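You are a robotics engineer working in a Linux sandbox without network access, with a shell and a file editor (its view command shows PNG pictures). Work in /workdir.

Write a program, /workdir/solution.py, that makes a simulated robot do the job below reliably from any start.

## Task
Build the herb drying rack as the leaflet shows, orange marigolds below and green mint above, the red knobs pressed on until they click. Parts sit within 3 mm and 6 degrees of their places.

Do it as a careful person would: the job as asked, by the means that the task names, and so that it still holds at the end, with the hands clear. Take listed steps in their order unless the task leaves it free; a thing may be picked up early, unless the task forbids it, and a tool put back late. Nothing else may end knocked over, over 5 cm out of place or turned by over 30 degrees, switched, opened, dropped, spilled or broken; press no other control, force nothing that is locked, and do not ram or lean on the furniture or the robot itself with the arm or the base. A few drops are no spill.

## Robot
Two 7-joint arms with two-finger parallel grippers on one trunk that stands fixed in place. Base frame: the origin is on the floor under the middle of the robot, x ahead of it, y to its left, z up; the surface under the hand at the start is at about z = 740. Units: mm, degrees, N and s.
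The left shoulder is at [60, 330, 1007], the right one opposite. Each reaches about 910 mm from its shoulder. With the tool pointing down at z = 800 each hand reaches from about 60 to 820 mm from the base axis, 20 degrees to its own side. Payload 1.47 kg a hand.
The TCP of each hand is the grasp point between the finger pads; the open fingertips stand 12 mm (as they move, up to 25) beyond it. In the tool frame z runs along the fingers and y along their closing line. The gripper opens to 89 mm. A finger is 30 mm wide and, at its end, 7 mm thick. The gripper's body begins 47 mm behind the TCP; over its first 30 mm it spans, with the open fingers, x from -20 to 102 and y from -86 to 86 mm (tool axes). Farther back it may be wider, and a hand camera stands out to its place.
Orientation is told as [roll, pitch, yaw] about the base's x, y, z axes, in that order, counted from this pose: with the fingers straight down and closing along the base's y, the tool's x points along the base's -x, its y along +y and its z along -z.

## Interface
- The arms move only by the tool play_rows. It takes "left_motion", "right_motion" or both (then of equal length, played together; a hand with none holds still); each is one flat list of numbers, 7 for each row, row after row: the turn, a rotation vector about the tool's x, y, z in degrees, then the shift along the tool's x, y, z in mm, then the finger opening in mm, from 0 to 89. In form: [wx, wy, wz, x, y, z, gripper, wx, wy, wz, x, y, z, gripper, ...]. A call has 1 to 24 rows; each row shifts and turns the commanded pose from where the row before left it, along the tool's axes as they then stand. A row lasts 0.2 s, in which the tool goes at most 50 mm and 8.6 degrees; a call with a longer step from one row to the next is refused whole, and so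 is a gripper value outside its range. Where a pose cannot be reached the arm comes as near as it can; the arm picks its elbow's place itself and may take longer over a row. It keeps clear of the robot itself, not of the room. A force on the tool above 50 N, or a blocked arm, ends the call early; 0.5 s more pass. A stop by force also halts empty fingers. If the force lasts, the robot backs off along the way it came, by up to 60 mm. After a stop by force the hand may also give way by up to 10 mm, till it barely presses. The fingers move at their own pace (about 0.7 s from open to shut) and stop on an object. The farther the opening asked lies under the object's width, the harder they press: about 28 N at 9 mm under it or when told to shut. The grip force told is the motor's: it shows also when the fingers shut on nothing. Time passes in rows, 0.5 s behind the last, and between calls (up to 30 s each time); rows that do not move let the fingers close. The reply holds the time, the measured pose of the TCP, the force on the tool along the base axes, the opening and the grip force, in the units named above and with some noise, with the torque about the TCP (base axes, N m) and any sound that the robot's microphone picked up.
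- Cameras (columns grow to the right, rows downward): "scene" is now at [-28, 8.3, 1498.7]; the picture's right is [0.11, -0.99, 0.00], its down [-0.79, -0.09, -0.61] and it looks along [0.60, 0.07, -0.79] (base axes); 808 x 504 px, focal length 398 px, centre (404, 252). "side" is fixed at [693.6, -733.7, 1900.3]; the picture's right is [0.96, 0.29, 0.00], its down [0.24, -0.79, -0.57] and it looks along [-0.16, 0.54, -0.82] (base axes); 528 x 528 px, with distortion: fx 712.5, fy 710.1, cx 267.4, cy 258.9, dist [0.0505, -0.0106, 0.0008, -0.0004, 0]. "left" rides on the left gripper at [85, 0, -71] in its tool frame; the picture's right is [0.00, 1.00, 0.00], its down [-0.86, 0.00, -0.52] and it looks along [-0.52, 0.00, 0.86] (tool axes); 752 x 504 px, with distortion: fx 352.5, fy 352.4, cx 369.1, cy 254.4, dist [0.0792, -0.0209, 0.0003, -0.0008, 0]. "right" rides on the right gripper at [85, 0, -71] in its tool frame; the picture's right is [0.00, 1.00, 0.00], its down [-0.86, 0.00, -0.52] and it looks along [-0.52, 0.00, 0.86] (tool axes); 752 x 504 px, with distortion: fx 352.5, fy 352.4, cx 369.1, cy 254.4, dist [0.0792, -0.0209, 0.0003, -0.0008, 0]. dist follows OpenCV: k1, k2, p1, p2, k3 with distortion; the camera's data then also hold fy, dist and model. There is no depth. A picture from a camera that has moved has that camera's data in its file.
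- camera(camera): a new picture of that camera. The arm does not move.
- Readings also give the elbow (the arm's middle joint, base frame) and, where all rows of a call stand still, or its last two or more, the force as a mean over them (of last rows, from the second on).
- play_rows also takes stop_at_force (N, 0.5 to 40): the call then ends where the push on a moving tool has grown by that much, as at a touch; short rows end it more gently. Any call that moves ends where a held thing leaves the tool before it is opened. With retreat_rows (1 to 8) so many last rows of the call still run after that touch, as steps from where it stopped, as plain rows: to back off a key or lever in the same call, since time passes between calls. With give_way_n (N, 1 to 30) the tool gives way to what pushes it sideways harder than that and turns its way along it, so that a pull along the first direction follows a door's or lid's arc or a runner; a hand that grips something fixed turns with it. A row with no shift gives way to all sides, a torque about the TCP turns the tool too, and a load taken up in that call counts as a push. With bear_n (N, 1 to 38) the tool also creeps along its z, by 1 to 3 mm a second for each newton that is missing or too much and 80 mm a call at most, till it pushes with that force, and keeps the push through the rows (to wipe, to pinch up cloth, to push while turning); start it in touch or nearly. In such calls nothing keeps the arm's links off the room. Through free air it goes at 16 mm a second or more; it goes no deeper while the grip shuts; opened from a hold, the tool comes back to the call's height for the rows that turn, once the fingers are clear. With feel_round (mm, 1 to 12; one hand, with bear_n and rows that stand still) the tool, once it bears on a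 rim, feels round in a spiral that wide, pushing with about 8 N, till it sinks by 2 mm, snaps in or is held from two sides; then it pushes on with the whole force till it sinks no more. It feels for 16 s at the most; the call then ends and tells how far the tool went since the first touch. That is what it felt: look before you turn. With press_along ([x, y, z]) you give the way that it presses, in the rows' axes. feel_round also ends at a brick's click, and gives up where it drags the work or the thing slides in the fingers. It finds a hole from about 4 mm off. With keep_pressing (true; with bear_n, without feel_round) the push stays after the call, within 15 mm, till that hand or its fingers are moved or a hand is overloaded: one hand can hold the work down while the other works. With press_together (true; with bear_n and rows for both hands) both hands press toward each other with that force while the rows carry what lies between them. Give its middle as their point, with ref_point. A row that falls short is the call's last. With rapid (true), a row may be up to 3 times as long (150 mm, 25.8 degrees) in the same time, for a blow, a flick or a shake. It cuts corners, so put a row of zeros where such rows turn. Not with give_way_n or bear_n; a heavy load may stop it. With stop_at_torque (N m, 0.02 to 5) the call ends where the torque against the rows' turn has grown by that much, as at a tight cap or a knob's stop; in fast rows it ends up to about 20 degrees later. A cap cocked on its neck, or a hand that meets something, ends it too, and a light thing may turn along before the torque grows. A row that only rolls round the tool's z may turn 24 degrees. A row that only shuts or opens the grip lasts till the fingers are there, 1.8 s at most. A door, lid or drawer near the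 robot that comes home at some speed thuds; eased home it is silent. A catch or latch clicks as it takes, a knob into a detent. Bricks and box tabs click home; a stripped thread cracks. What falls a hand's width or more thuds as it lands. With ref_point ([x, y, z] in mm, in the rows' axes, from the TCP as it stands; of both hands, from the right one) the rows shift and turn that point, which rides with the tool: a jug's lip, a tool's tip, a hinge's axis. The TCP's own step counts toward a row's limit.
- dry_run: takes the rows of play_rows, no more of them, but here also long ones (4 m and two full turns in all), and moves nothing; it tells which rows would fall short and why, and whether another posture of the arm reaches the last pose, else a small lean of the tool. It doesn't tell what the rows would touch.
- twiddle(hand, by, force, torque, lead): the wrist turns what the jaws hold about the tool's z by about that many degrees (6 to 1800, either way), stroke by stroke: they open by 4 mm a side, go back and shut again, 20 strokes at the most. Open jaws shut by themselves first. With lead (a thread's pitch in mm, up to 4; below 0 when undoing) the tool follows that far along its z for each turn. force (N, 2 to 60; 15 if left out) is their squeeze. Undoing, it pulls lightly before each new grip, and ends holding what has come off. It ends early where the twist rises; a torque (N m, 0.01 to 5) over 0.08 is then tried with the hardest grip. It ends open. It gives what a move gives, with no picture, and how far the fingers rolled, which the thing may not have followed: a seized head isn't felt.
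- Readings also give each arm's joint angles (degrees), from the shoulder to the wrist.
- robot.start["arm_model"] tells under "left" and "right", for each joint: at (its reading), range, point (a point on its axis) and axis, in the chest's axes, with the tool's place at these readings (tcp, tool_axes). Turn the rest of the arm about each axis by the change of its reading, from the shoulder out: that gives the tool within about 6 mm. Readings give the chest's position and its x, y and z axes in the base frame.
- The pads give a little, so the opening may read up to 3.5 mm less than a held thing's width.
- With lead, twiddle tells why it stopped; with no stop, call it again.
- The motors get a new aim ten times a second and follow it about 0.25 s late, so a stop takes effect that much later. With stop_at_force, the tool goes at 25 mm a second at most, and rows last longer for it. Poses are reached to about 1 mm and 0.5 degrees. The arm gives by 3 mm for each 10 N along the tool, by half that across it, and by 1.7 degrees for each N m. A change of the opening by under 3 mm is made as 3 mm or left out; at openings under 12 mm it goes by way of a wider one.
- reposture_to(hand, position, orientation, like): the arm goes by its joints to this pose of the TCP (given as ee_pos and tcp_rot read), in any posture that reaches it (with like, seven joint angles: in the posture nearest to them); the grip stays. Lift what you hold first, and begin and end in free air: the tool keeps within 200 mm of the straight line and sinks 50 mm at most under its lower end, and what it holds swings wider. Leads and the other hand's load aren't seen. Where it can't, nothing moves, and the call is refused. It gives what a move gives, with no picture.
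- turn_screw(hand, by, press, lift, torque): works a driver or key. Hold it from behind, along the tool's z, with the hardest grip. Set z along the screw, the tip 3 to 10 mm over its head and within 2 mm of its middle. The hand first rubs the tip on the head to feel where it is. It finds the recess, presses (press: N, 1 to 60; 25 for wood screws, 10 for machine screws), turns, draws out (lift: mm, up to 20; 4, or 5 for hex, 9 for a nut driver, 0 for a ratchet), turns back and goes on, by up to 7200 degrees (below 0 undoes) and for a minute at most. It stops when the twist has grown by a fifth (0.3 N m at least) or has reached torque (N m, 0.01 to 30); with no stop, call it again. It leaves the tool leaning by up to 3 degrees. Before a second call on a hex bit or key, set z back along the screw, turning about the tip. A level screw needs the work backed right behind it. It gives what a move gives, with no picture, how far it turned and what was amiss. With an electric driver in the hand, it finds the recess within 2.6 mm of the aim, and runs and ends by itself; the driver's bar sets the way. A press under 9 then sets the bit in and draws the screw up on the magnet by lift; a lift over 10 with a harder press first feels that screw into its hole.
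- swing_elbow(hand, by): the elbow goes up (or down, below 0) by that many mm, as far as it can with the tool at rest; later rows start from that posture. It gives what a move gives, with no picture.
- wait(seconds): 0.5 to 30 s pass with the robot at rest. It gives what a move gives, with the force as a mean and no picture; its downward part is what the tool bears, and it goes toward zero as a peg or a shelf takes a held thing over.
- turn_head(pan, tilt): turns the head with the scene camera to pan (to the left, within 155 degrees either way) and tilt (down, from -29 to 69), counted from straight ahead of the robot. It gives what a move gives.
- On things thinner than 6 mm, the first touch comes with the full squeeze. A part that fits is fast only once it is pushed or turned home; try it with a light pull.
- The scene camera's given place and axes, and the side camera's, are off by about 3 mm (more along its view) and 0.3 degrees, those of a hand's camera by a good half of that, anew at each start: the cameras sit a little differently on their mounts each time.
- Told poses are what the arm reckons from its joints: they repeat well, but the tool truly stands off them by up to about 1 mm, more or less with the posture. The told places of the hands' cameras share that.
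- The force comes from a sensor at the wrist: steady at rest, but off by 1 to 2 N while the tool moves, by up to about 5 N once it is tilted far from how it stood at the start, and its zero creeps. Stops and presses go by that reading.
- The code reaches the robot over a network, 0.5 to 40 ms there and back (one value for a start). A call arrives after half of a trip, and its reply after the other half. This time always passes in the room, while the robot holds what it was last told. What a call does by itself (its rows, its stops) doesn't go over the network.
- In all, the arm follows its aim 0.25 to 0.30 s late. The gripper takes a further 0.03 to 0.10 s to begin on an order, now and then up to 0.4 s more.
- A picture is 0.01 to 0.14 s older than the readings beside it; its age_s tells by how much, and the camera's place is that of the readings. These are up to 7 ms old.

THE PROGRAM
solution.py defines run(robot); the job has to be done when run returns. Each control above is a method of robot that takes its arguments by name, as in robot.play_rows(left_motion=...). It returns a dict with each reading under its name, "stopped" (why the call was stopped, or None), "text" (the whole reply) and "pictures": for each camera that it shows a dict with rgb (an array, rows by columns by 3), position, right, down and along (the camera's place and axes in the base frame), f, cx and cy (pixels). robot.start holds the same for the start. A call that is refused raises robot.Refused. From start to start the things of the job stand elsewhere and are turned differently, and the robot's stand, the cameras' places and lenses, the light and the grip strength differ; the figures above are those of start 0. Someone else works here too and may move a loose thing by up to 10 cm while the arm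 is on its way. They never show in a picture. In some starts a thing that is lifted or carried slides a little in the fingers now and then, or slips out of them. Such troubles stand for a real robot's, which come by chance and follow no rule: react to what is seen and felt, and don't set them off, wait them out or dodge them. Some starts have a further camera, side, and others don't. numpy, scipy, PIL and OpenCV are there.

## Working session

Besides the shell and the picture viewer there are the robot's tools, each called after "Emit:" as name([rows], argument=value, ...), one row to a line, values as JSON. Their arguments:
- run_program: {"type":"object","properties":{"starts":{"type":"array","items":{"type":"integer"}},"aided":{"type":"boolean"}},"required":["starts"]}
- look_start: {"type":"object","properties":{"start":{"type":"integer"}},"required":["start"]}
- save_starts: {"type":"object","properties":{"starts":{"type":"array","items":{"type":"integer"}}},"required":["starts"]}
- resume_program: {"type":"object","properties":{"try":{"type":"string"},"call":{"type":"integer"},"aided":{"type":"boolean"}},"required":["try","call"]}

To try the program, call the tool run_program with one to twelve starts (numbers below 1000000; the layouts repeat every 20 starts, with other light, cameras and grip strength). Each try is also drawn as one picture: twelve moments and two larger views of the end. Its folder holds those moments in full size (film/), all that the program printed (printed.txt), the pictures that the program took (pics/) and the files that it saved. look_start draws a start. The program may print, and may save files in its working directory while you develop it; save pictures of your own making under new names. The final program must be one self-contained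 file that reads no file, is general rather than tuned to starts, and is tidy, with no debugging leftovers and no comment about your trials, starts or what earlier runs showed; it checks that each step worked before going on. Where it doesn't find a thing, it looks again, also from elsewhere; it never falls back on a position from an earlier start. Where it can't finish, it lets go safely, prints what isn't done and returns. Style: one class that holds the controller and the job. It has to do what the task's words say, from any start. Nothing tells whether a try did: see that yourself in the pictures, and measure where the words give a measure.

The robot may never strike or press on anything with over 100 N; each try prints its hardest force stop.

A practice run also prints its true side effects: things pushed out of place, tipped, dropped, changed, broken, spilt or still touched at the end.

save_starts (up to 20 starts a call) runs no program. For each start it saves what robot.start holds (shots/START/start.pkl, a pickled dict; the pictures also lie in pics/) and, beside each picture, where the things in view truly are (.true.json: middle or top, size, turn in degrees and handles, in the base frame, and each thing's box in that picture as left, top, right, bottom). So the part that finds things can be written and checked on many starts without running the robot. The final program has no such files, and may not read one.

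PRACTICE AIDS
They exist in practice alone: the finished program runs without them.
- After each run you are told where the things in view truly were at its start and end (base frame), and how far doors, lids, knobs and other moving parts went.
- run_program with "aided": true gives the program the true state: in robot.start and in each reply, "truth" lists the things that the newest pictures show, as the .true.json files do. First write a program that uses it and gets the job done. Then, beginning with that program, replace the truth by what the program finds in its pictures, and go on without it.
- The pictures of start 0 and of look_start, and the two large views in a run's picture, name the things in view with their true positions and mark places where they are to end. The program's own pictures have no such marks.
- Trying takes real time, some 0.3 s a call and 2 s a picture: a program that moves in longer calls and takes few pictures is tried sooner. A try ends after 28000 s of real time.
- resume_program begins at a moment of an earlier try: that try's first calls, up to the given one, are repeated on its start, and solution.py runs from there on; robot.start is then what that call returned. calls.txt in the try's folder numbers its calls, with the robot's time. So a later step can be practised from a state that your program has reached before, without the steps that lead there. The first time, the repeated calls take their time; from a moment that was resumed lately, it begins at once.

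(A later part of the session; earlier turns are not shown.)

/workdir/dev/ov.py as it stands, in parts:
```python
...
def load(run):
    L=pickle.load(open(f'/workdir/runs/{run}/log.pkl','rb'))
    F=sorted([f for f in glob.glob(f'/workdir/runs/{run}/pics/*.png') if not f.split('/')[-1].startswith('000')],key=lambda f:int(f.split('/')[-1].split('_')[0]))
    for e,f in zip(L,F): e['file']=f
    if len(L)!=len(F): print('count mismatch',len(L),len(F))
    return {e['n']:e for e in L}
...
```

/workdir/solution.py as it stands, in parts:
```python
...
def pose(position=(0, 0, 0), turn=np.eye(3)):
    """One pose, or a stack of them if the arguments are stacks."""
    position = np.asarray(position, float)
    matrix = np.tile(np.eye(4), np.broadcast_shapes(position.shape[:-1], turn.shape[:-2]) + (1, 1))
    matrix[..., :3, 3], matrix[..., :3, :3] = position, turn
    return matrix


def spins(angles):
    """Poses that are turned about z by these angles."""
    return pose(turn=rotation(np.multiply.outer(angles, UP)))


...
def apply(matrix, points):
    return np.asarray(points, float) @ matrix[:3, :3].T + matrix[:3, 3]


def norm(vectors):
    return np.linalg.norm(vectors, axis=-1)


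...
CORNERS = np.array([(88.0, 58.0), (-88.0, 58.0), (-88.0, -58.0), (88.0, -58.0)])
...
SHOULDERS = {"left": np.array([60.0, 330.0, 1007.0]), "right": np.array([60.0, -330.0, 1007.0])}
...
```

```bash
cd /workdir && cat src/d_job.py
```

```text
# ---------------------------------------------------------------- the job

# For each step, in the leaflet's order: the height of the part's foot over the table, and how deep the pins go in.
STEPS = {"short": (22.0, 15.0), "marigold": (72.0, 31.0), "long": (88.0, 15.0), "mint": (158.0, 28.0),
         "knob": (174.0, 12.0)}
NAMES = {"short": "short post", "long": "long post", "marigold": "marigold screen", "mint": "mint screen",
         "knob": "knob", "base": "base", "leaflet": "leaflet"}
LOOKOUTS = [(330, 420), (330, -270), (330, 80), (600, 430), (600, -280), (560, 80), (420, 600), (420, -480)]
RESTS = {"left": upright_tool((330, 520, 1040), 100), "right": upright_tool((330, -520, 1040), -100)}


class RackBuilder:
    """Drives the two arms and builds the rack. A step that goes wrong raises RuntimeError and is tried anew."""

    def __init__(self, robot):
        self.robot, self.readings, self.snapped = robot, robot.start, False
        self.aims = {hand: self.tool(hand) for hand in SHOULDERS}
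        self.openings = dict.fromkeys(SHOULDERS, 89.0)
        self.views = [make_view(robot.start["pictures"][hand], self.tool(hand), 89.0) for hand in SHOULDERS]
        self.things = [SimpleNamespace(kind=kind, shape=shape, pose=None, last=None, seat=None, fast=False)
                       for kind, shape in SHAPES.items() for _ in range(4 if kind in ROUND else 1)]
        self.base = next(thing for thing in self.things if thing.kind == "base")
        self.seats = [SimpleNamespace(kind=kind, offset=pose((x, y, level)), depth=depth)
                      for kind, (level, depth) in STEPS.items() for x, y in (CORNERS if kind in ROUND else [(0, 0)])]
        self.load, self.area, self.busy = None, None, None

    # ------------------------------------------------------------ moving

    def tool(self, hand):
        turn = Rotation.from_euler("xyz", self.readings[f"{hand}_tcp_rot"], degrees=True).as_matrix()
        return pose(self.readings[f"{hand}_ee_pos"], turn @ DOWN)

    def present_twist(self, hand):
        """The arm's twist, counted on past 0 or 360 if the last joint stands that way."""
        joint = self.readings[f"{hand}_joint angles"][6] * (1 if hand == "left" else -1) + 180
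        return joint + wrap(twist(hand, self.aims[hand]) - joint)

    def play(self, hand, poses, **options):
        """Leads a hand through the poses; tells whether it got to the last one without a stop."""
        for first in range(0, len(poses), 24):
            batch = poses[first:first + 24]
            motion = {f"{hand}_motion": rows(self.aims[hand], batch, self.openings[hand])}
            self.readings = self.robot.play_rows(**motion, **options)
            self.snapped |= any(sound in str(self.readings.get("heard")) for sound in ("snap", "click"))
            stopped, tool = self.readings["stopped"], self.tool(hand)
            off = inverse(batch[-1]) @ tool
            turn, shift = rotation_vector(off[:3, :3]), off[:3, 3]
            steady = not stopped and "bear_n" not in options and norm(shift) < 2 and norm(turn) < 1
            self.aims[hand] = batch[-1] @ pose(0.3 * shift, rotation(0.3 * turn)) if steady else tool
            if self.load and self.load.hand == hand:
                self.load.part.pose = tool @ self.load.grip
                if "left the tool" in str(stopped) or self.readings[f"{hand}_grip_width"] < 4:
                    part, self.load = self.load.part, None
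                    self.lose(part)
                    raise RuntimeError(f"a {NAMES[part.kind]} slipped out of the fingers")
            if stopped:
                return False
        return True

    def move(self, hand, target, swivel=0.0, gently=False):
        """Moves a hand in a straight line; gently, it stops at a touch."""
        options = {"stop_at_force": 8} if gently else {}
        for _ in range(3):
            if not self.play(hand, line(self.aims[hand], target, 28 if self.load else 42, swivel), **options):
                raise RuntimeError(f"the {hand} hand was stopped: {self.readings['stopped']}")
            if norm(self.tool(hand)[:3, 3] - target[:3, 3]) < 2.5:
                return
            swivel = 0.0
        raise RuntimeError(f"the {hand} hand does not get to where it should")

    def stay(self, hand, count=1, **options):
        self.play(hand, np.tile(self.aims[hand], (count, 1, 1)), **options)

    def set_fingers(self, hand, opening):
        self.openings[hand] = float(opening)
        self.stay(hand)
        return self.readings[f"{hand}_grip_width"]

    def bear(self, hand, force, count, **options):
        """Pushes straight down with that force."""
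        self.stay(hand, count, bear_n=force, press_along=(-self.tool(hand)[2, :3]).tolist(), **options)

    def way(self, hand, start, start_twist, end, load):
        """Up from the start and across to over the end, as (pose over the start, pose over the end, swivel)."""
        points = skin(gripper(50.0))
        if load:
            points = np.vstack([points, apply(load.grip, skin(load.part.shape))])
        swivel = swivel_between(hand, start, start_twist, end)
        return *flight(start, end, swivel, points, self.known(load and load.part)), swivel

    def employ(self, hand):
        """Makes room for a hand: the other one goes to its rest."""
        if hand != self.busy:
            self.busy = "left" if hand == "right" else "right"
            self.travel(self.busy, RESTS[self.busy])
            self.busy = hand

    def travel(self, hand, end):
        """Takes a hand over everything to the end pose, or to as near over it as is safe at speed."""
        self.employ(hand)
        first, last, swivel = self.way(hand, self.aims[hand], self.present_twist(hand), end, self.load)
        if first[2, 3] > self.aims[hand][2, 3] + 1:
            self.move(hand, first)
        self.move(hand, last, swivel)

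    def reaches(self, hand, stops, load=None):
        """Can the arm travel to these poses in turn? It carries the load on from the first."""
        self.employ(hand)
        path, here, wrung = [], self.aims[hand], self.present_twist(hand)
        for stop in stops:
            first, last, swivel = self.way(hand, here, wrung, stop, load if path else None)
            across = line(first, last, 20, swivel)
            path += [first, *across[np.linspace(0, len(across) - 1, 7).astype(int)[1:]], stop]
            here, wrung = stop, twist(hand, stop)
        try:
            reply = self.robot.dry_run(**{f"{hand}_motion": rows(self.aims[hand], np.array(path), self.openings[hand])})
        except self.robot.Refused:
            return False
        return "fall short" not in reply["text"]

    # ------------------------------------------------------------ knowing where things are

    def known(self, *left_out):
        return [thing for thing in self.things
                if thing.pose is not None and not any(thing is other for other in left_out)]

    def rack(self):
        return [thing for thing in self.things if thing is self.base or thing.seat]

    def deck(self):
        """The rack's highest flat piece, by which it is recognised."""
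        return max((thing for thing in self.rack() if thing.kind not in ROUND),
                   key=lambda thing: thing.seat.offset[2, 3] if thing.seat else 0)

    def put_rack(self, base):
        self.base.pose = pose((*base[:2, 3], TABLE)) @ spins(heading(base[:3, 0]))
        for thing in self.things:
            if thing.seat:
                thing.pose = self.base.pose @ thing.seat.offset

    def lose(self, thing):
        """Notes that a thing is no longer where it was; earlier views are then out of date."""
        for piece in self.rack() if thing is self.base else [thing]:
            piece.last, piece.pose = piece.pose, None
        self.views = []

    def look(self, hand):
        """Takes a picture, and notes which things are gone from where they were."""
        picture = self.robot.camera(camera=hand)["pictures"][hand]
        view = make_view(picture, self.tool(hand), self.readings[f"{hand}_grip_width"])
        for thing in self.known(self.load and self.load.part):
            if thing.kind != "leaflet" and thing.pose is not None and (thing is self.deck() or not thing.seat):
                score = agreement([view], thing.kind, thing.pose[None])[0]
                if score < -0.3 and agreement([without(view, self.known(thing))], thing.kind, thing.pose[None]) < -0.3:
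                    if thing is self.deck() or not self.measure(thing, view):
                        self.lose(self.base if thing is self.deck() else thing)
        self.views.append(view)
        return view

    def measure(self, thing, view):
        """Corrects the pose of a loose thing; tells whether the view shows it."""
        others = self.known(thing)
        place, score = polish([without(view, others)], thing.kind, thing.pose, *doubt(thing.kind, thing.pose, 4))
        place, share = fit_resting(view, thing.kind, place, others)
        if score < 0.35 or share < 0.45:
            return False
        thing.pose = turned_like(thing.kind, place, thing.pose)
        return True

    def missing(self):
        return [thing for thing in self.things if thing.pose is None and not thing.seat]

    def search(self):
        """Seeks the missing things in the latest views."""
        for thing in self.missing() if self.views else ():
            sought = self.deck() if thing is self.base else thing
            offset = sought.seat.offset if sought.seat else np.eye(4)
            others = self.known()
            views = [without(view, others) for view in self.views[-6:]]
            upright = thing.last is None or thing is self.base
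            for score, place in candidates(views, sought.kind, others, TABLE + offset[2, 3] if upright else None):
                if score < (0.55 if slant(place[:3, 2]) < 4 else 0.95):
                    continue
                if thing.kind != "leaflet":
                    view = max(views, key=lambda view: agreement([view], sought.kind, place[None])[0])
                    place, share = fit_resting(view, sought.kind, place, others)
                    if share < 0.55 or clearance(others, apply(place, skin(sought.shape))) < -6:
                        continue
                thing.pose = place
                if thing is self.base:
                    base = place @ inverse(offset)
                    self.put_rack(base if thing.last is None else turned_like("base", base, thing.last))
                break

    def look_at(self, spot):
        """Takes a picture of a spot on the table, from a side from which it has not lately been seen."""
        options = []
        for hand, distance, level in product(SHOULDERS, (40, 140, 240), (1000, 1060)):
            tools = upright_tool((*spot, level), np.arange(0, 360, 20)) @ pose((distance, 0, 0))
            costs = strain(hand, tools) + distance / 200 + (hand != self.busy) / 2 + (1060 - level) / 200
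            costs += np.abs(twist(hand, tools) - self.present_twist(hand)) / 400
            for view in self.views:
                costs += np.maximum(220 - norm((tools @ (85, 0, -71, 1))[:, :3] - view.eye), 0) / 40
            options += [(cost, hand, tool) for cost, tool in zip(costs, tools) if np.isfinite(cost)]
        for _, hand, tool in sorted(options, key=lambda option: option[0])[:6]:
            if self.reaches(hand, [tool]):
                self.openings[hand] = 89.0
                self.travel(hand, tool)
                self.look(hand)
                return

    def find(self, wanted):
        """Looks for the missing things, first where they last were and then all over, until the wanted are found."""
        self.search()
        lately = [thing.last[:2, 3] for thing in wanted if thing.pose is None and thing.last is not None]
        for spot in lately * 3 + LOOKOUTS * 2:
            if all(thing.pose is not None for thing in wanted):
                return
            self.look_at(spot)
            self.search()

    def sight_rack(self, view, seat):
        """The seat's pose as this view shows it, or None. The camera's own error cancels against the held part's."""
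        if self.base.pose is None:
            return None
        pieces, deck = self.rack(), self.deck()
        others, frame = self.known(*pieces), self.base.pose @ seat.offset
        spread = np.array([0.3, 0.3, 1.0, 3.0, 3.0, 2.0])
        motion = np.eye(4)
        for focus, reaches in ((None, (10, 6, 3)), (frame[:3, 3] if seat.kind in ROUND else None, (3, 2))):
            step, share = fit_edges(view, [body(piece.shape, motion @ piece.pose) for piece in pieces], others,
                                    motion @ frame, spread, reaches, focus)
            motion, spread = step @ motion, spread * 0.4
        if share < 0.5:
            return None
        self.put_rack(motion @ deck.pose)
        return motion @ frame

    def sight_load(self, view):
        """Corrects how the part sits in the fingers; tells whether the view shows it there."""
        part, tool = self.load.part, self.tool(self.load.hand)
        frame = tool @ pose(UP * 13)
        turn = 6.0 if part.kind in ROUND else 4.0
        place, _ = polish([without(view, [])], part.kind, part.pose, frame, np.array([0.2, turn, 0.2, 3, 1.5, 3]))
        fits = [(fit_edges(view, [body(part.shape, start)], [], frame, np.array([0.4, turn / 2, 0.4, 2, 2, 2])), start)
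                for start in (part.pose, place)]
        (motion, share), start = max(fits, key=lambda fit: fit[0][1])
        if share < 0.45:
            return False
        part.pose = motion @ start
        self.load.grip = inverse(tool) @ part.pose
        return True

    # ------------------------------------------------------------ handling parts

    def plan(self, part, goals, seating):
        twists = {hand: self.present_twist(hand) for hand in SHOULDERS}
        for plan in transfers(part, goals, self.known(part), twists, seating):
            load = SimpleNamespace(part=part, grip=inverse(plan.pick) @ plan.start)
            if self.reaches(plan.hand, [plan.pick, plan.put], load):
                return plan
        return None

    def free_places(self, part, goal):
        """Free places on the table from which the part can be taken on to the goal: upright ones first, then lying."""
        spots = grid(np.arange(250, 700, 30), np.arange(-450, 600, 30), (TABLE,))
        spots = spots[(self.area.find_simplex(spots[:, :2]) >= 0) & (norm(spots - part.pose[:3, 3]) > 50)]
        tools = equivalents(part.kind, raised(goal, 45))[:, None] @ np.array([way[0] for way in handles(part.kind)])
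        costs = np.min([np.abs(norm((spots - SHOULDERS[hand])[:, :2]) - 440) / 100 + min(strain(hand, tools).min(), 9)
                        for hand in SHOULDERS], axis=0) + norm(spots - part.pose[:3, 3]) / 400
        room = 75.0 if part.kind in ROUND else 135.0
        things = self.known(part)
        costs += [(room - clearance(things, spot + np.outer((10, 60), UP), room)) / 15 for spot in spots]
        best = np.argsort(costs)[:6]
        for turns, middle, _ in attitudes(part.kind)[:2]:
            if part.kind not in ROUND:
                turns = turns[::5]
            places = [(pose(spots[index] + UP * middle) @ turn, costs[index]) for index in best for turn in turns]
            yield [(place, cost) for place, cost in places if clearance(things, apply(place, skin(part.shape))) > 12]

    def pick(self, part, plan):
        """Comes down on the part in stages, looking at each, and grips it."""
        hand, opening = plan.hand, plan.width + PLAY
        handle, part.pose = inverse(plan.start) @ plan.pick, plan.start
        self.openings[hand] = opening
        self.travel(hand, plan.pick)
        tips = apply(plan.pick, skin(fingers(opening)))[:, 2].min()
        over = apply(part.pose, skin(part.shape))[:, 2].max() + 15 - tips
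        for lift in (over, 0, 0) if self.aims[hand][2, 3] - plan.pick[2, 3] > over + 25 else (0, 0):
            view = self.look(hand)
            if part.pose is None or not self.measure(part, view):
                if part.pose is not None:
                    self.lose(part)
                raise RuntimeError(f"a {NAMES[part.kind]} is not where it was")
            for thing in self.known(*self.rack(), part):
                if thing.kind != "leaflet" and norm(thing.pose[:2, 3] - part.pose[:2, 3]) < 130:
                    self.measure(thing, view)
            tool = part.pose @ handle
            if self.missing() and self.views == [view]:
                self.search()
            if not np.isfinite(crowding(self.known(part), tool, opening)):
                raise RuntimeError(f"there is no room to take a {NAMES[part.kind]} this way")
            above = raised(tool, max(self.aims[hand][2, 3] - tool[2, 3], 0))
            if norm(above[:3, 3] - self.aims[hand][:3, 3]) > 4:
                self.move(hand, above, gently=True)
            if norm(raised(tool, lift)[:3, 3] - self.aims[hand][:3, 3]) > 1.5:
                self.move(hand, raised(tool, lift), gently=True)
        width = self.set_fingers(hand, 0)
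        if abs(width - plan.width + 0.5) > 4.5:
            self.lose(part)
            raise RuntimeError(f"the fingers missed a {NAMES[part.kind]}")
        self.load = SimpleNamespace(hand=hand, part=part, width=width, origin=part.pose,
                                    grip=inverse(self.tool(hand)) @ part.pose)

    def release(self):
        """Opens the fingers and lifts them off the part."""
        load, self.load = self.load, None
        self.set_fingers(load.hand, load.width + PLAY - 6)
        tips = apply(self.aims[load.hand], skin(fingers(load.width)))[:, 2].min()
        top = apply(load.part.pose, skin(load.part.shape))[:, 2].max()
        self.move(load.hand, raised(self.aims[load.hand], top + 22 - tips))

    def set_down(self, place):
        """Stands or lays the held part on a free place."""
        hand, part = self.load.hand, self.load.part
        self.travel(hand, raised(place, 30) @ inverse(self.load.grip))
        view = self.look(hand)
        self.sight_load(view)
        self.search()
        if clearance(self.known(part), apply(raised(place, 8), skin(part.shape))) < 2:
            raise RuntimeError(f"the place for a {NAMES[part.kind]} is no longer free")
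        tool = place @ inverse(self.load.grip)
        self.move(hand, raised(tool, 12), gently=True)
        self.play(hand, line(self.aims[hand], raised(tool, -8), 1.5), stop_at_force=4)
        self.release()
        part.pose = place
        if not self.measure(part, self.look(hand)) and part.pose is not None:
            self.lose(part)

    def insert(self, seat, end):
        """Slides the held part onto its pins, lets go of it once it is seen to be on them, and checks it."""
        hand, part = self.load.hand, self.load.part
        spin = inverse(self.base.pose @ seat.offset) @ end
        hover, goal, pushes = seat.depth + (30 if part.kind in ROUND else 45), end, 0
        for _ in range(8):
            self.travel(hand, raised(goal, hover) @ inverse(self.load.grip))
            if self.aims[hand][2, 3] > (raised(goal, hover) @ inverse(self.load.grip))[2, 3] + 10:
                self.move(hand, raised(goal, hover) @ inverse(self.load.grip))
            view = self.look(hand)
            seen = self.sight_rack(view, seat) if self.sight_load(view) else None
            if seen is None:
                raise RuntimeError(f"the {NAMES[part.kind]} and its place are not both in sight")
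            goal = seen @ spin
            tool = goal @ inverse(self.load.grip)
            if norm(tool[:2, 3] - self.aims[hand][:2, 3]) > 8:
                continue
            self.move(hand, raised(tool, seat.depth + 5), gently=True)
            if self.push_on(seat, tool, feel=pushes > 0):
                break
            self.move(hand, raised(tool, hover))
            pushes += 1
        else:
            raise RuntimeError(f"a {NAMES[part.kind]} does not go on")
        self.release()
        self.confirm(hand, part, seat)

    def push_on(self, seat, tool, feel):
        """Pushes the held part down to the tool pose; tells whether it is well onto its pins."""
        hand, part = self.load.hand, self.load.part
        self.bear(hand, 7, int(seat.depth / 3) + 7)
        if feel and self.tool(hand)[2, 3] - tool[2, 3] > seat.depth - 3:
            self.bear(hand, 8, 1, feel_round=5)
        if 3.5 < self.tool(hand)[2, 3] - tool[2, 3] < seat.depth - 1.5:
            self.bear(hand, 10, int(seat.depth / 3) + 7, give_way_n=2)
        seated = tool @ self.load.grip
        self.sight_load(self.look(hand))
        off = inverse(seated) @ part.pose
        askew = norm(off[:2, 3]) > 6 or slant(off[:3, 2]) > (15 if part.kind == "knob" else 6)
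        return off[2, 3] < min(seat.depth - 5, 12) and not askew

    def confirm(self, hand, part, seat):
        """Checks that a released part is on its seat, presses it down if it is not quite, and clicks a knob."""
        for _ in range(3):
            view = self.look(hand)
            seen = self.sight_rack(view, seat)
            if part.pose is None or seen is None:
                break
            start = turned_like(part.kind, seen, part.pose)
            fits = [(fit_edges(view, [body(part.shape, place)], self.known(part), place,
                               np.array([1.5, 1.5, 0.5, 1, 1, 3])), place) for place in (start, raised(start, 6))]
            (motion, share), place = max(fits, key=lambda fit: fit[0][1])
            part.pose = motion @ place
            off = inverse(start) @ part.pose
            if share < 0.45 or norm(off[:2, 3]) > 5 or slant(off[:3, 2]) > 8:
                break
            if off[2, 3] < (5 if part.kind == "knob" else 3):
                part.seat = seat
                self.put_rack(self.base.pose)
                part.fast = part.kind != "knob" or self.press(hand, part, (22, 30, 37))
                return
            self.press(hand, part, (12,))
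        if part.pose is not None:
            self.lose(part)
        raise RuntimeError(f"a {NAMES[part.kind]} is not on its seat")

    def press(self, hand, part, forces):
        """Presses on the part's top with the shut fingertips, harder and harder until it snaps; tells if it did."""
        above, opening = self.aims[hand], self.openings[hand]
        touch = pose(apply(part.pose, UP * height(part.kind)), above[:3, :3]) @ pose(UP * -24.5)
        self.set_fingers(hand, 0)
        self.move(hand, raised(touch, 8), gently=True)
        self.snapped = False
        for force in forces:
            self.bear(hand, force, 10, keep_pressing=True)
            if self.snapped:
                break
        self.move(hand, raised(touch, 30))
        self.openings[hand] = opening
        self.move(hand, above)
        return self.snapped

    # ------------------------------------------------------------ the steps

    def open_seats(self):
        return [seat for seat in self.seats if not any(thing.seat is seat for thing in self.things)]

    def pairings(self, parts, seats):
        """All pairs of part and seat, those first that belong to the easiest way of filling the seats."""
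        grips = np.array([way[0] for way in handles(parts[0].kind) if not way[2]])

        def effort(kind, place):
            return np.array([min(strain(hand, equivalents(kind, place)[:, None] @ grips).min(), 9)
                             for hand in SHOULDERS])

        goals = [self.base.pose @ seat.offset for seat in seats]
        costs = np.array([[(effort(part.kind, part.pose) + effort(part.kind, raised(goal, 45))
                            + [0.3 * (hand != self.busy) for hand in SHOULDERS]).min()
                           + norm(part.pose[:3, 3] - goal[:3, 3]) / 1000 for goal in goals] for part in parts])
        costs[linear_sum_assignment(costs)] -= 100
        return [(parts[index // len(seats)], seats[index % len(seats)]) for index in np.argsort(costs, axis=None)]

    def advance(self, kind):
        """Puts one part of this kind on the rack, or else moves one to where it can be taken better."""
        loose = [thing for thing in self.things if thing.kind == kind and not thing.seat]
        self.find([self.base, *loose])
        parts = [part for part in loose if part.pose is not None]
        if self.base.pose is None or not parts:
            raise LookupError(f"the {NAMES[kind if self.base.pose is not None else 'base']} is nowhere to be seen")
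        pairs = self.pairings(parts, [seat for seat in self.open_seats() if seat.kind == kind])
        for part, seat in pairs[:len(parts)]:
            plan = self.plan(part, [(self.base.pose @ seat.offset, 0)], seating=True)
            if plan:
                self.pick(part, plan)
                self.insert(seat, plan.end)
                return
        for part, seat in pairs[:len(parts)]:
            for places in filter(None, self.free_places(part, self.base.pose @ seat.offset)):
                plan = self.plan(part, places, seating=False)
                if plan:
                    self.pick(part, plan)
                    self.set_down(plan.end)
                    return
        raise LookupError(f"no arm can bring a {NAMES[kind]} to its place")

    def let_go(self):
        """Puts back what is held, and lifts the open hand clear."""
        hand = self.busy or "left"
        if self.load:
            self.set_down(self.load.origin)
        if self.openings[hand] < 30:
            self.set_fingers(hand, 45)
        self.travel(hand, self.aims[hand])

    def build(self):
        self.find(self.things)
        self.area = Delaunay([thing.pose[:2, 3] for thing in self.known() if thing.kind != "leaflet"])
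        for _ in range(45):
            if not self.open_seats():
                return
            try:
                self.advance(self.open_seats()[0].kind)
            except RuntimeError as trouble:
                print(f"Trying again: {trouble}.")
                self.let_go()

    def run(self):
        try:
            self.build()
        except (LookupError, RuntimeError, self.robot.Refused) as trouble:
            print(f"Giving up: {trouble}.")
        self.let_go()
        self.travel(self.busy, RESTS[self.busy])
        undone = [f"a {NAMES[seat.kind]} is not on" for seat in self.open_seats()]
        undone += ["a knob has not clicked" for thing in self.things if thing.seat and not thing.fast]
        print("Not done: " + "; ".join(undone) + "." if undone else "The rack is built.")


def run(robot):
    RackBuilder(robot).run()
```

```bash
cd /workdir && cat dev/tail.py && cat build.sh && cat dev/t_cal.py && cat dev/ov.py && cat dev/rs.py && ls runs dev
```

```text
# ================================================================ development hooks
import time as _time, pickle as _pickle
np.set_printoptions(precision=1, suppress=True, linewidth=200)
_KIND={'drying rack base':'base','marigold screen':'marigold','mint screen':'mint','short post':'short','long post':'long','post knob':'knob','leaflet':'leaflet'}
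_S=SimpleNamespace(truth=[],n=0,t0=_time.time(),fits=[],log=[],me=None)
def _p(*a): print(f"[{_S.me.readings['time_s'] if _S.me else 0:.0f}s r{_time.time()-_S.t0:.0f} p{_S.n}]",*a)
def _d(P): return None if P is None else f"{P[:3,3]} sl{slant(P[:3,2]):.1f} yaw{heading(P[:3,0]):.1f}"
def _true(kind,P):
    c=apply(P,UP*height(kind)/2); L=[t for t in _S.truth if _KIND.get(t['name'])==kind]
    if not L: return None
    return min(L,key=lambda t:norm(np.array(t['centre'])-c))
def _err(kind,P):
    t=_true(kind,P)
    return '' if t is None else f"ERR{apply(P,UP*height(kind)/2)-t['centre']} tt{t['tilt']}"+(f" dyaw{wrap(heading(P[:3,0])-t['yaw'],180):.1f}" if kind not in ROUND else '')
class _Robot:
    def __init__(s,r): s.r=r; s.start=r.start; s.Refused=r.Refused
    def __getattr__(s,n):
        def f(**kw):
            r=getattr(s.r,n)(**kw)
            if n=='camera': _S.n+=1; _S.truth=r.get('truth',[]); _S.pic=(kw['camera'],r)
            if n=='dry_run' and 'fall short' in r['text']: _p('dry',r['text'][:300])
            if n=='play_rows':
                h='left' if 'left_motion' in kw else 'right'
                if r['stopped'] or r.get('heard') or 'bear_n' in kw: _p('  play',h,{k:v for k,v in kw.items() if 'motion' not in k and k!='press_along'},r[h+'_ee_pos'],'F',r[h+'_ft_force'],'w',r[h+'_grip_width'],r['stopped'],r.get('heard'))
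            return r
        return f
_fit=fit_edges
def fit_edges(view,pieces,others,*a,**k):
    m,s=_fit(view,pieces,others,*a,**k); _S.fits.append(round(float(s),2)); return m,s
def _wrap(name,before=None,after=None):
    f=getattr(RackBuilder,name)
    def g(self,*a,**k):
        _S.me=self
        if before: before(self,*a,**k)
        _S.fits=[]; r=f(self,*a,**k)
        if after: after(self,r,*a,**k)
        return r
    setattr(RackBuilder,name,g)
def _look(s,r,hand):
    c,rep=_S.pic; pic={k:v for k,v in rep['pictures'][c].items() if k!='rgb'}
    _S.log.append(dict(n=_S.n,hand=hand,pic=pic,tool=s.tool(hand),width=s.readings[hand+'_grip_width'],truth=_S.truth,things=[(t.kind,t.pose,t.seat is not None,bool(s.load and s.load.part is t)) for t in s.things]))
_wrap('look',after=_look)
def _sb(s): _S.miss=s.missing()
def _sa(s,r):
    for t in _S.miss:
        if t.pose is not None: _p('found',t.kind,_d(t.pose),_err(t.kind,t.pose))
    if s.missing(): _p('missing',[t.kind for t in s.missing()],_S.fits)
_wrap('search',_sb,_sa)
_wrap('lose',lambda s,t:_p('LOSE',t.kind,_d(t.pose)))
_wrap('look_at',after=lambda s,r,spot:_p('look_at',spot,s.busy,s.aims[s.busy][:3,3]))
_wrap('measure',after=lambda s,r,t,v:(not r or norm(t.pose[:2,3]-s.aims[s.busy][:2,3])<30) and _p('  measure',t.kind,r,_S.fits,_d(t.pose),_err(t.kind,t.pose)))
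_wrap('plan',after=lambda s,r,part,goals,seating:_p('PLAN',part.kind,part.pose[:3,3],'seat' if seating else 'relay',r and f"{r.hand} cost {r.cost:.1f} to {r.end[:3,3]} twist {twist(r.hand,r.pick):.0f}>{twist(r.hand,r.put):.0f} lean {slant(-r.pick[:3,2]):.0f}>{slant(-r.put[:3,2]):.0f} w{r.width}"))
_wrap('sight_load',after=lambda s,r,v:_p('  load',r,_S.fits,'grip',s.load.grip[:3,3],f'axis{np.degrees(s.load.grip[:2,2])}',_err(s.load.part.kind,s.load.part.pose)))
def _rack(s,r,v,seat):
    e=''
    if r is not None and _S.truth:
        below={'short':'base','marigold':'base','long':'marigold','mint':'marigold','knob':'mint'}[seat.kind]; lv=0 if below=='base' else STEPS[below][0]
        e=_err(below,raised(r@inverse(seat.offset),lv))
    _p('  rack',_S.fits,_d(r),e)
_wrap('sight_rack',after=_rack)
_wrap('push_on',after=lambda s,r,seat,tool,feel:_p('  push_on',r,'left',round(s.tool(s.busy)[2,3]-tool[2,3],1),'xy',s.tool(s.busy)[:2,3]-tool[:2,3]))
_wrap('confirm',after=lambda s,r,h,part,seat:_p('SEATED',part.kind,_S.fits,part.fast,_err(part.kind,part.pose)))
def run(robot):
    try: RackBuilder(_Robot(robot)).run()
    finally: _pickle.dump(_S.log,open('log.pkl','wb'))
#!/bin/sh
cd /workdir; cat src/a_geom.py src/b_vision.py src/c_plan.py src/d_job.py > solution.py
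[ "$1" = clean ] || cat dev/tail.py >> solution.py
python3 -c "import time;t=time.time();import solution;print('import',time.time()-t)"
import sys,pickle,json,glob; sys.path[:0]=['.','dev']
from solution import *
import solution as S
from scipy.optimize import minimize
V=[]
for i in range(20):
    s=pickle.load(open(f'shots/{i}/start.pkl','rb'))
    for h in ('left','right'):
        turn=Rotation.from_euler("xyz",s[f"{h}_tcp_rot"],degrees=True).as_matrix(); T=pose(s[f"{h}_ee_pos"],turn@DOWN)
        pic=s['pictures'][h]
        v=SimpleNamespace(rgb=cv2.GaussianBlur(pic["rgb"].astype(np.float32),(0,0),0.7),fingers=body(fingers(89),T),eye=np.array(pic['position']),axes=np.array([pic['right'],pic['down'],pic['along']]),focal=np.array([pic['f'],pic.get('fy',pic['f'])]),centre=np.array([pic['cx'],pic['cy']]),lens=pic.get('dist',[0]*5)); v.colours=classify(v.rgb)
        v.T=T; v.i=i; v.h=h; v.w=s[h+'_grip_width']; v.light=np.log(v.rgb.mean(2)+6).astype(np.float32)
        v.truth=json.load(open(f'shots/{i}/pics/000_{h}.true.json'))['things']; V.append(v)
def edges(p):
    xp,zp,zt,yo,yo2=p; P=[];N=[]
    for a,b,n in [((-xp,44.4,-22),(-xp,44.4,8),(-1,0,0)),((-10,44.4,zp),(10,44.4,zp),(0,0,1)),((15,47.5,zt),(15,51,zt),(0,0,1)),((15,yo,zt-1.5),(15,yo,2),(0,1,0)),((15,yo2,-4),(15,yo2,-16),(0,1,0))]:
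        for s in(1,-1):
            q=np.linspace(a,b,10)*(1,s,1); P.append(q); N.append(np.tile(np.array(n)*(1,s,1),(10,1)))
    return np.vstack(P),np.vstack(N).astype(float)
def score(v,P,N,offs,ds=(0.6,1.5,3.5)):
    tot=0
    for d in ds:
        a,b=[cv2.remap(v.light,project(v,(P+k*d*N-offs[:,None])@v.T[:3,:3].T+v.T[:3,3]).astype(np.float32),None,cv2.INTER_LINEAR,borderMode=cv2.BORDER_REPLICATE) for k in(1,-1)]
        tot=tot+np.tanh((a-b)*1.5).mean(1)
    return tot
def cem(f,n=10):
    r=np.random.default_rng(0); m,w=np.zeros(3),np.ones(3)*3
    for _ in range(n):
        st=m+w*r.standard_normal((300,3)); b=st[np.argsort(-f(st))[:20]]; m,w=b.mean(0),.7*b.std(0)+.2*w
    return m
p=np.array([14,11.5,12,52,52.5])
for it in range(4):
    P,N=edges(p); O=np.array([cem(lambda o:score(v,P,N,o)) for v in V]); print('mean',O.mean(0),'sd',O.std(0),'score',np.mean([score(v,P,N,o[None]) for v,o in zip(V,O)]).round(3),np.min([score(v,P,N,o[None]) for v,o in zip(V,O)]).round(2))
    O0=O-O.mean(0)*(1,0,1)
    p=minimize(lambda p:-sum(score(v,*edges(p),o[None],(0.6,))[0] for v,o in zip(V,O0)),p,method='Powell',options=dict(xtol=.02,maxiter=2)).x; print(np.round(p,2).tolist())
# truth
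R=[]
for v,o in zip(V,O):
    T=[body(SHAPES[S._KIND[t['name']]],pose((*t['centre'][:2],TABLE))@spins(t['yaw'])) for t in v.truth if t['name'] in S._KIND and t['name']!='leaflet']
    m,sh=fit_edges(v,T,[],pose(v.eye,v.T[:3,:3]),np.array([.17,.17,.17,3,3,4]),(9,5,3,2))
    d=-(v.T[:3,:3].T@(apply(m,v.T[:3,3])-v.T[:3,3])); R.append(d); print(v.i,v.h,v.w,o,d,round(sh,2))
R=np.array(R); print('diff mean',(O-R).mean(0),'sd',(O-R).std(0),'truth sd',R.std(0))
import sys,pickle,glob,re; sys.path[:0]=['/workdir','/workdir/dev']
from solution import *
import solution as S
from PIL import Image
def load(run):
    L=pickle.load(open(f'/workdir/runs/{run}/log.pkl','rb'))
    F=sorted([f for f in glob.glob(f'/workdir/runs/{run}/pics/*.png') if not f.split('/')[-1].startswith('000')],key=lambda f:int(f.split('/')[-1].split('_')[0]))
    for e,f in zip(L,F): e['file']=f
    if len(L)!=len(F): print('count mismatch',len(L),len(F))
    return {e['n']:e for e in L}
def view(e):
    pic=dict(e['pic']); pic['rgb']=np.array(Image.open(e['file']).convert('RGB')); v=make_view(pic,e['tool'],e['width']); v.raw=pic['rgb']; return v
def things(e):
    return [SimpleNamespace(kind=k,shape=SHAPES[k],pose=P,seat=s,held=h) for k,P,s,h in e['things'] if P is not None]
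def draw(v,T,scale=2,others=()):
    im=cv2.resize(v.raw,None,fx=scale,fy=scale,interpolation=cv2.INTER_CUBIC)
    for t in T:
        p,tg=outline(t,v.eye); seen=np.ones(len(p),bool)
        for o in list(T)+[v.fingers]+list(others): seen&=~hidden(o,p,v.eye)
        seen&=(p-v.eye)@v.axes[2]>10
        for q in project(v,p[seen]): cv2.circle(im,tuple(int(x) for x in np.rint((q+.5)*scale-.5)),1,(0,255,255),-1)
    return im
PAL=np.array([(0,0,0),(60,90,200),(230,210,150),(140,90,50),(70,30,30),(255,0,0),(255,150,0),(0,180,0),(255,255,255)],np.uint8)
if __name__=='__main__':
    L=load(sys.argv[1]); ims=[]; sc=float(sys.argv[2])
    for n in map(int,sys.argv[3:]):
        v=view(L[n]); im=draw(v,[t for t in things(L[n]) if t.kind!='leaflet'],sc); cv2.putText(im,str(n),(5,25),0,0.9,(255,255,0),2); ims.append(im)
    cols=1 if len(ims)==1 else 2
    while len(ims)%cols: ims.append(ims[0]*0)
    Image.fromarray(np.vstack([np.hstack(ims[i:i+cols]) for i in range(0,len(ims),cols)])).save('/tmp/m.png')
import sys,glob,re
for d in sorted(glob.glob(f'/workdir/runs/{sys.argv[1]}_start*'),key=lambda d:int(d.split('start')[-1])):
    print('=====',d.split('/')[-1])
    L=open(d+'/printed.txt').read().splitlines()
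    for l in L:
        if re.search(r'LOSE|Trying|Giving|Not done|built|push_on False|relay|None$|stopped|thud|Error|missing|look_at',l) and ('None None' not in l) or ('found' in l and ' p0]' not in l): print(l[:int(sys.argv[2]) if len(sys.argv)>2 else 170])
    print('dry fails',sum('] dry ' in l for l in L),'give_way',sum('give_way' in l for l in L),'feel',sum('feel_round' in l for l in L),'last',[l[:22] for l in L if l.startswith('[')][-1:])
dev:
base.py
base2.py
camu.py
mont.py
ov.py
rs.py
t_cal.py
t_col.py
t_det.py
t_fit0.py
t_leaf.py
t_meas.py
t_plan.py
tail.py
test006.py

runs:
002_start0
003_start0
004_start0
005_start12
006_start12
007_start12
008_start0
009_start0
009_start1
010_start1
010_start10
010_start12
010_start2
010_start3
010_start6
```

```bash
cd /workdir && grep -n "joint 1\|does not get" runs/010_start*/printed.txt | cut -c1-420 | head -20; grep -h "snap" runs/0{09,10}_start*/printed.txt | cut -c1-200 | head -20; python3 - <<'E'
import pickle,json,numpy as np
from solution import *
s=pickle.load(open('shots/0/start.pkl','rb'))
for h in('left','right'): print(h,[j['range'] for j in s['arm_model'][h]['joints']] if 'joints' in s['arm_model'][h] else s['arm_model'][h].keys())
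for i in range(20):
    T=json.load(open(f'shots/{i}/pics/000_scene.true.json'))['things']
    b=[t for t in T if 'base' in t['name']][0]
    P=pose((*b['centre'][:2],740))@spins(b['yaw']); C=apply(P,np.c_[CORNERS,np.zeros(4)])
    print(i,np.round(b['centre'][:2]),round(b['yaw']),np.round(np.min([norm((C-SHOULDERS[h])[:,:2]) for h in SHOULDERS],axis=0)))
E
```

```text
runs/010_start6/printed.txt:47:[75s r164 p15] dry left hand would fall short: row 7, 8, 9, 10 (row 7: joint 1 at its end (1 is at the shoulder); short by 10.0 mm and 1.0 degrees; another posture of the arm reaches the last pose)
runs/010_start6/printed.txt:48:[75s r165 p15] dry left hand would fall short: row 7, 8, 9, 10 (row 7: joint 1 at its end (1 is at the shoulder); short by 10.0 mm and 1.0 degrees; another posture of the arm reaches the last pose)
runs/010_start6/printed.txt:49:[75s r167 p15] dry left hand would fall short: row 7, 8, 9, 10 (row 7: joint 1 at its end (1 is at the shoulder); short by 10.0 mm and 1.0 degrees; another posture of the arm reaches the last pose)
runs/010_start6/printed.txt:50:[75s r169 p15] dry left hand would fall short: row 7, 8, 9, 10 (row 7: joint 1 at its end (1 is at the shoulder); short by 10.0 mm and 1.0 degrees; another posture of the arm reaches the last pose)
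runs/010_start6/printed.txt:184:Trying again: the left hand does not get to where it should.
runs/010_start6/printed.txt:188:[368s r770 p83] dry left hand would fall short: row 15, 16 (row 15: joint 1 at its end (1 is at the shoulder); short by 23.0 mm and 2.0 degrees; another posture of the arm reaches the last pose)
runs/010_start6/printed.txt:189:[368s r771 p83] dry left hand would fall short: row 15, 16 (row 15: joint 1 at its end (1 is at the shoulder); short by 23.0 mm and 3.0 degrees; another posture of the arm reaches the last pose)
runs/010_start6/printed.txt:190:[368s r773 p83] dry left hand would fall short: row 15, 16 (row 15: joint 1 at its end (1 is at the shoulder); short by 23.0 mm and 2.0 degrees; another posture of the arm reaches the last pose)
runs/010_start6/printed.txt:191:[368s r774 p83] dry left hand would fall short: row 15, 16 (row 15: joint 1 at its end (1 is at the shoulder); short by 21.0 mm and 1.0 degrees; another posture of the arm reaches the last pose)
[372s r808 p79]   play left {'bear_n': 22, 'keep_pressing': True} [515.5, 223.5, 966.6] F [-3.9, 1.0, 21.7] w 0.0 None snap
[407s r888 p85]   play left {'bear_n': 22, 'keep_pressing': True} [602.5, 70.3, 966.5] F [-2.4, 1.1, 22.3] w 0.0 None snap
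[445s r974 p91]   play left {'bear_n': 22, 'keep_pressing': True} [617.7, 281.0, 966.5] F [-2.7, 0.7, 22.7] w 0.0 None snap
[520s r1167 p105]   play left {'bear_n': 22, 'keep_pressing': True} [703.6, 134.8, 967.1] F [-2.3, 1.2, 22.0] w 0.0 None snap
[317s r680 p62]   play left {'bear_n': 22, 'keep_pressing': True} [473.9, -67.0, 966.2] F [-2.7, 1.9, 22.2] w 0.0 None snap
[355s r764 p68]   play left {'bear_n': 22, 'keep_pressing': True} [592.6, 108.1, 966.1] F [-1.9, 1.1, 22.7] w 0.0 None snap
[397s r855 p74]   play right {'bear_n': 22, 'keep_pressing': True} [477.4, 112.8, 967.1] F [-1.6, -0.9, 22.2] w 0.0 None snap
[432s r923 p80]   play right {'bear_n': 22, 'keep_pressing': True} [593.5, -67.6, 966.2] F [-0.4, -0.9, 22.2] w 0.0 None snap
[321s r710 p62]   play left {'bear_n': 22, 'keep_pressing': True} [413.1, 139.0, 967.5] F [-5.0, 1.9, 22.7] w 0.0 None snap
[446s r955 p83]   play right {'bear_n': 22, 'keep_pressing': True} [400.9, 24.8, 965.9] F [-3.2, -2.9, 22.0] w 0.0 None snap
[511s r1062 p94]   play left {'bear_n': 22, 'keep_pressing': True} [584.1, 120.8, 967.9] F [-2.2, 0.8, 22.5] w 0.0 None snap
left dict_keys(['at', 'range', 'point', 'axis', 'slides', 'tcp', 'tool_axes'])
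right dict_keys(['at', 'range', 'point', 'axis', 'slides', 'tcp', 'tool_axes'])
0 [609. 178.] 120 [467. 601. 673. 557.]
1 [553. 117.] 16 [577. 432. 516. 642.]
2 [488.  72.] 176 [457. 605. 559. 395.]
3 [520. 112.] -95 [597. 543. 429. 496.]
4 [553. 173.] 79 [457. 479. 591. 573.]
5 [567. 183.] -74 [625. 540. 434. 536.]
6 [620. 140.] -90 [678. 626. 512. 574.]
7 [560. 126.] 73 [481. 499. 611. 597.]
8 [520. -10.] -90 [568. 576. 474. 464.]
9 [479.  62.] 95 [399. 475. 575. 501.]
10 [545. 155.] -84 [609. 540. 428. 513.]
11 [472. 195.] -114 [491. 507. 396. 376.]
12 [532.  23.] 89 [469. 491. 591. 575.]
13 [482.  58.] -31 [591. 416. 420. 552.]
14 [503.  65.] -74 [617. 502. 413. 506.]
15 [447. 180.] 172 [351. 515. 493. 318.]
16 [544.  58.] 88 [466. 520. 616. 576.]
17 [492. 232.] -78 [535. 470. 358. 440.]
18 [596. -12.] 177 [518. 671. 690. 531.]
19 [572.  23.] 166 [521. 645. 669. 497.]
```

```bash
cd /workdir && head -c 1500 runs/010_start6/calls.txt; ls runs/010_start6 | head; python3 - <<'E'
import pickle
s=pickle.load(open('/workdir/shots/0/start.pkl','rb'))
print(s['arm_model'])
E
```

```text
1 11.0 s play_rows
2 11.1 s dry_run
3 13.3 s play_rows
4 13.3 s camera
5 17.6 s play_rows
6 17.7 s camera
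7 18.9 s play_rows
8 20.5 s play_rows
9 22.1 s play_rows
10 23.0 s play_rows
11 23.0 s camera
12 24.8 s play_rows
13 27.7 s play_rows
14 27.8 s camera
15 29.4 s play_rows
16 30.4 s play_rows
17 31.1 s play_rows
18 31.2 s camera
19 31.7 s dry_run
20 33.9 s play_rows
21 33.9 s camera
22 35.0 s play_rows
23 39.3 s play_rows
24 39.3 s camera
25 40.8 s play_rows
26 42.5 s play_rows
27 44.6 s play_rows
28 45.5 s play_rows
29 45.6 s camera
30 47.3 s play_rows
31 50.3 s play_rows
32 50.3 s camera
33 51.8 s play_rows
34 52.9 s play_rows
35 53.7 s play_rows
36 53.7 s camera
37 55.1 s dry_run
38 56.3 s play_rows
39 56.3 s camera
40 60.6 s play_rows
41 60.7 s camera
42 62.1 s play_rows
43 63.7 s play_rows
44 65.8 s play_rows
45 66.9 s play_rows
46 67.0 s camera
47 68.7 s play_rows
48 71.7 s play_rows
49 71.7 s camera
50 73.2 s play_rows
51 74.2 s play_rows
52 74.9 s play_rows
53 75.0 s camera
54 76.5 s dry_run
55 76.6 s dry_run
56 76.7 s dry_run
57 76.8 s dry_run
58 77.0 s dry_run
59 80.0 s play_rows
60 80.0 s camera
61 85.3 s play_rows
62 85.4 s camera
63 86.7 s play_rows
64 88.3 s play_rows
65 90.0 s play_rows
66 91.0 s play_rows
67 91.0 s camera
68 92.8 s play_rows
69 95.8 s play_rows
70 98.7 s play_rows
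71 98.7 s camera
72 100.2 s play_rows
73 101.2 s play_rows
74 102.1 s play_rows
75 102.1 s camera
76 103.7 s dry_run
77 106.5 s play_rows
78 106.6 s camera
79 107.6 s play_rows
80calls.txt
film
film.png
log.pkl
pics
printed.txt
solution.py
{'left': {'at': [75.34, -44.58, -54.24, 126.1, -34.96, 84.93, -145.77], 'range': [[-175.0, 175.0], [-116.0, 118.0], [-175.0, 175.0], [-3.0, 181.0], [-175.0, 175.0], [-95.0, 178.0], [-175.0, 175.0]], 'point': [[60.0, 330.0, 0.0], [60.0, 330.0, 0.0], [7.9, 529.0, 208.7], [54.7, 518.6, 230.2], [366.5, 360.5, 263.3], [366.5, 360.5, 263.3], [429.4, 317.9, 166.3]], 'axis': [[0.0, 0.0, -1.0], [0.9674, 0.2532, 0.0], [0.1777, -0.6791, -0.7122], [0.4191, 0.7071, -0.5696], [-0.8241, 0.5595, 0.0882], [0.5618, 0.8273, 0.0013], [-0.0009, -0.001, 1.0]], 'slides': [False, False, False, False, False, False, False], 'tcp': [429.6, 318.1, 16.5], 'tool_axes': [[-1.0, -0.0009, -0.0009], [-0.0009, 1.0, 0.001], [0.0009, 0.001, -1.0]]}, 'right': {'at': [45.81, -15.17, -7.7, 114.33, -2.04, 80.7, -141.25], 'range': [[-175.0, 175.0], [-116.0, 118.0], [-175.0, 175.0], [-3.0, 181.0], [-175.0, 175.0], [-95.0, 178.0], [-175.0, 175.0]], 'point': [[60.0, -330.0, 0.0], [60.0, -330.0, 0.0], [6.5, -385.0, 282.8], [46.6, -353.9, 296.4], [321.8, -136.8, 317.6], [321.8, -136.8, 317.6], [381.2, -89.3, 220.6]], 'axis': [[0.0, 0.0, 1.0], [-0.717, 0.6971, 0.0], [-0.1824, -0.1876, 0.9651], [-0.6204, 0.7835, 0.035], [0.7702, 0.6171, -0.1614], [-0.6253, 0.7804, -0.0001], [0.0002, 0.0, -1.0]], 'slides': [False, False, False, False, False, False, False], 'tcp': [381.2, -89.3, 70.8], 'tool_axes': [[-1.0, 0.0008, -0.0002], [0.0008, 1.0, 0.0], [0.0002, 0.0, -1.0]]}}
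```

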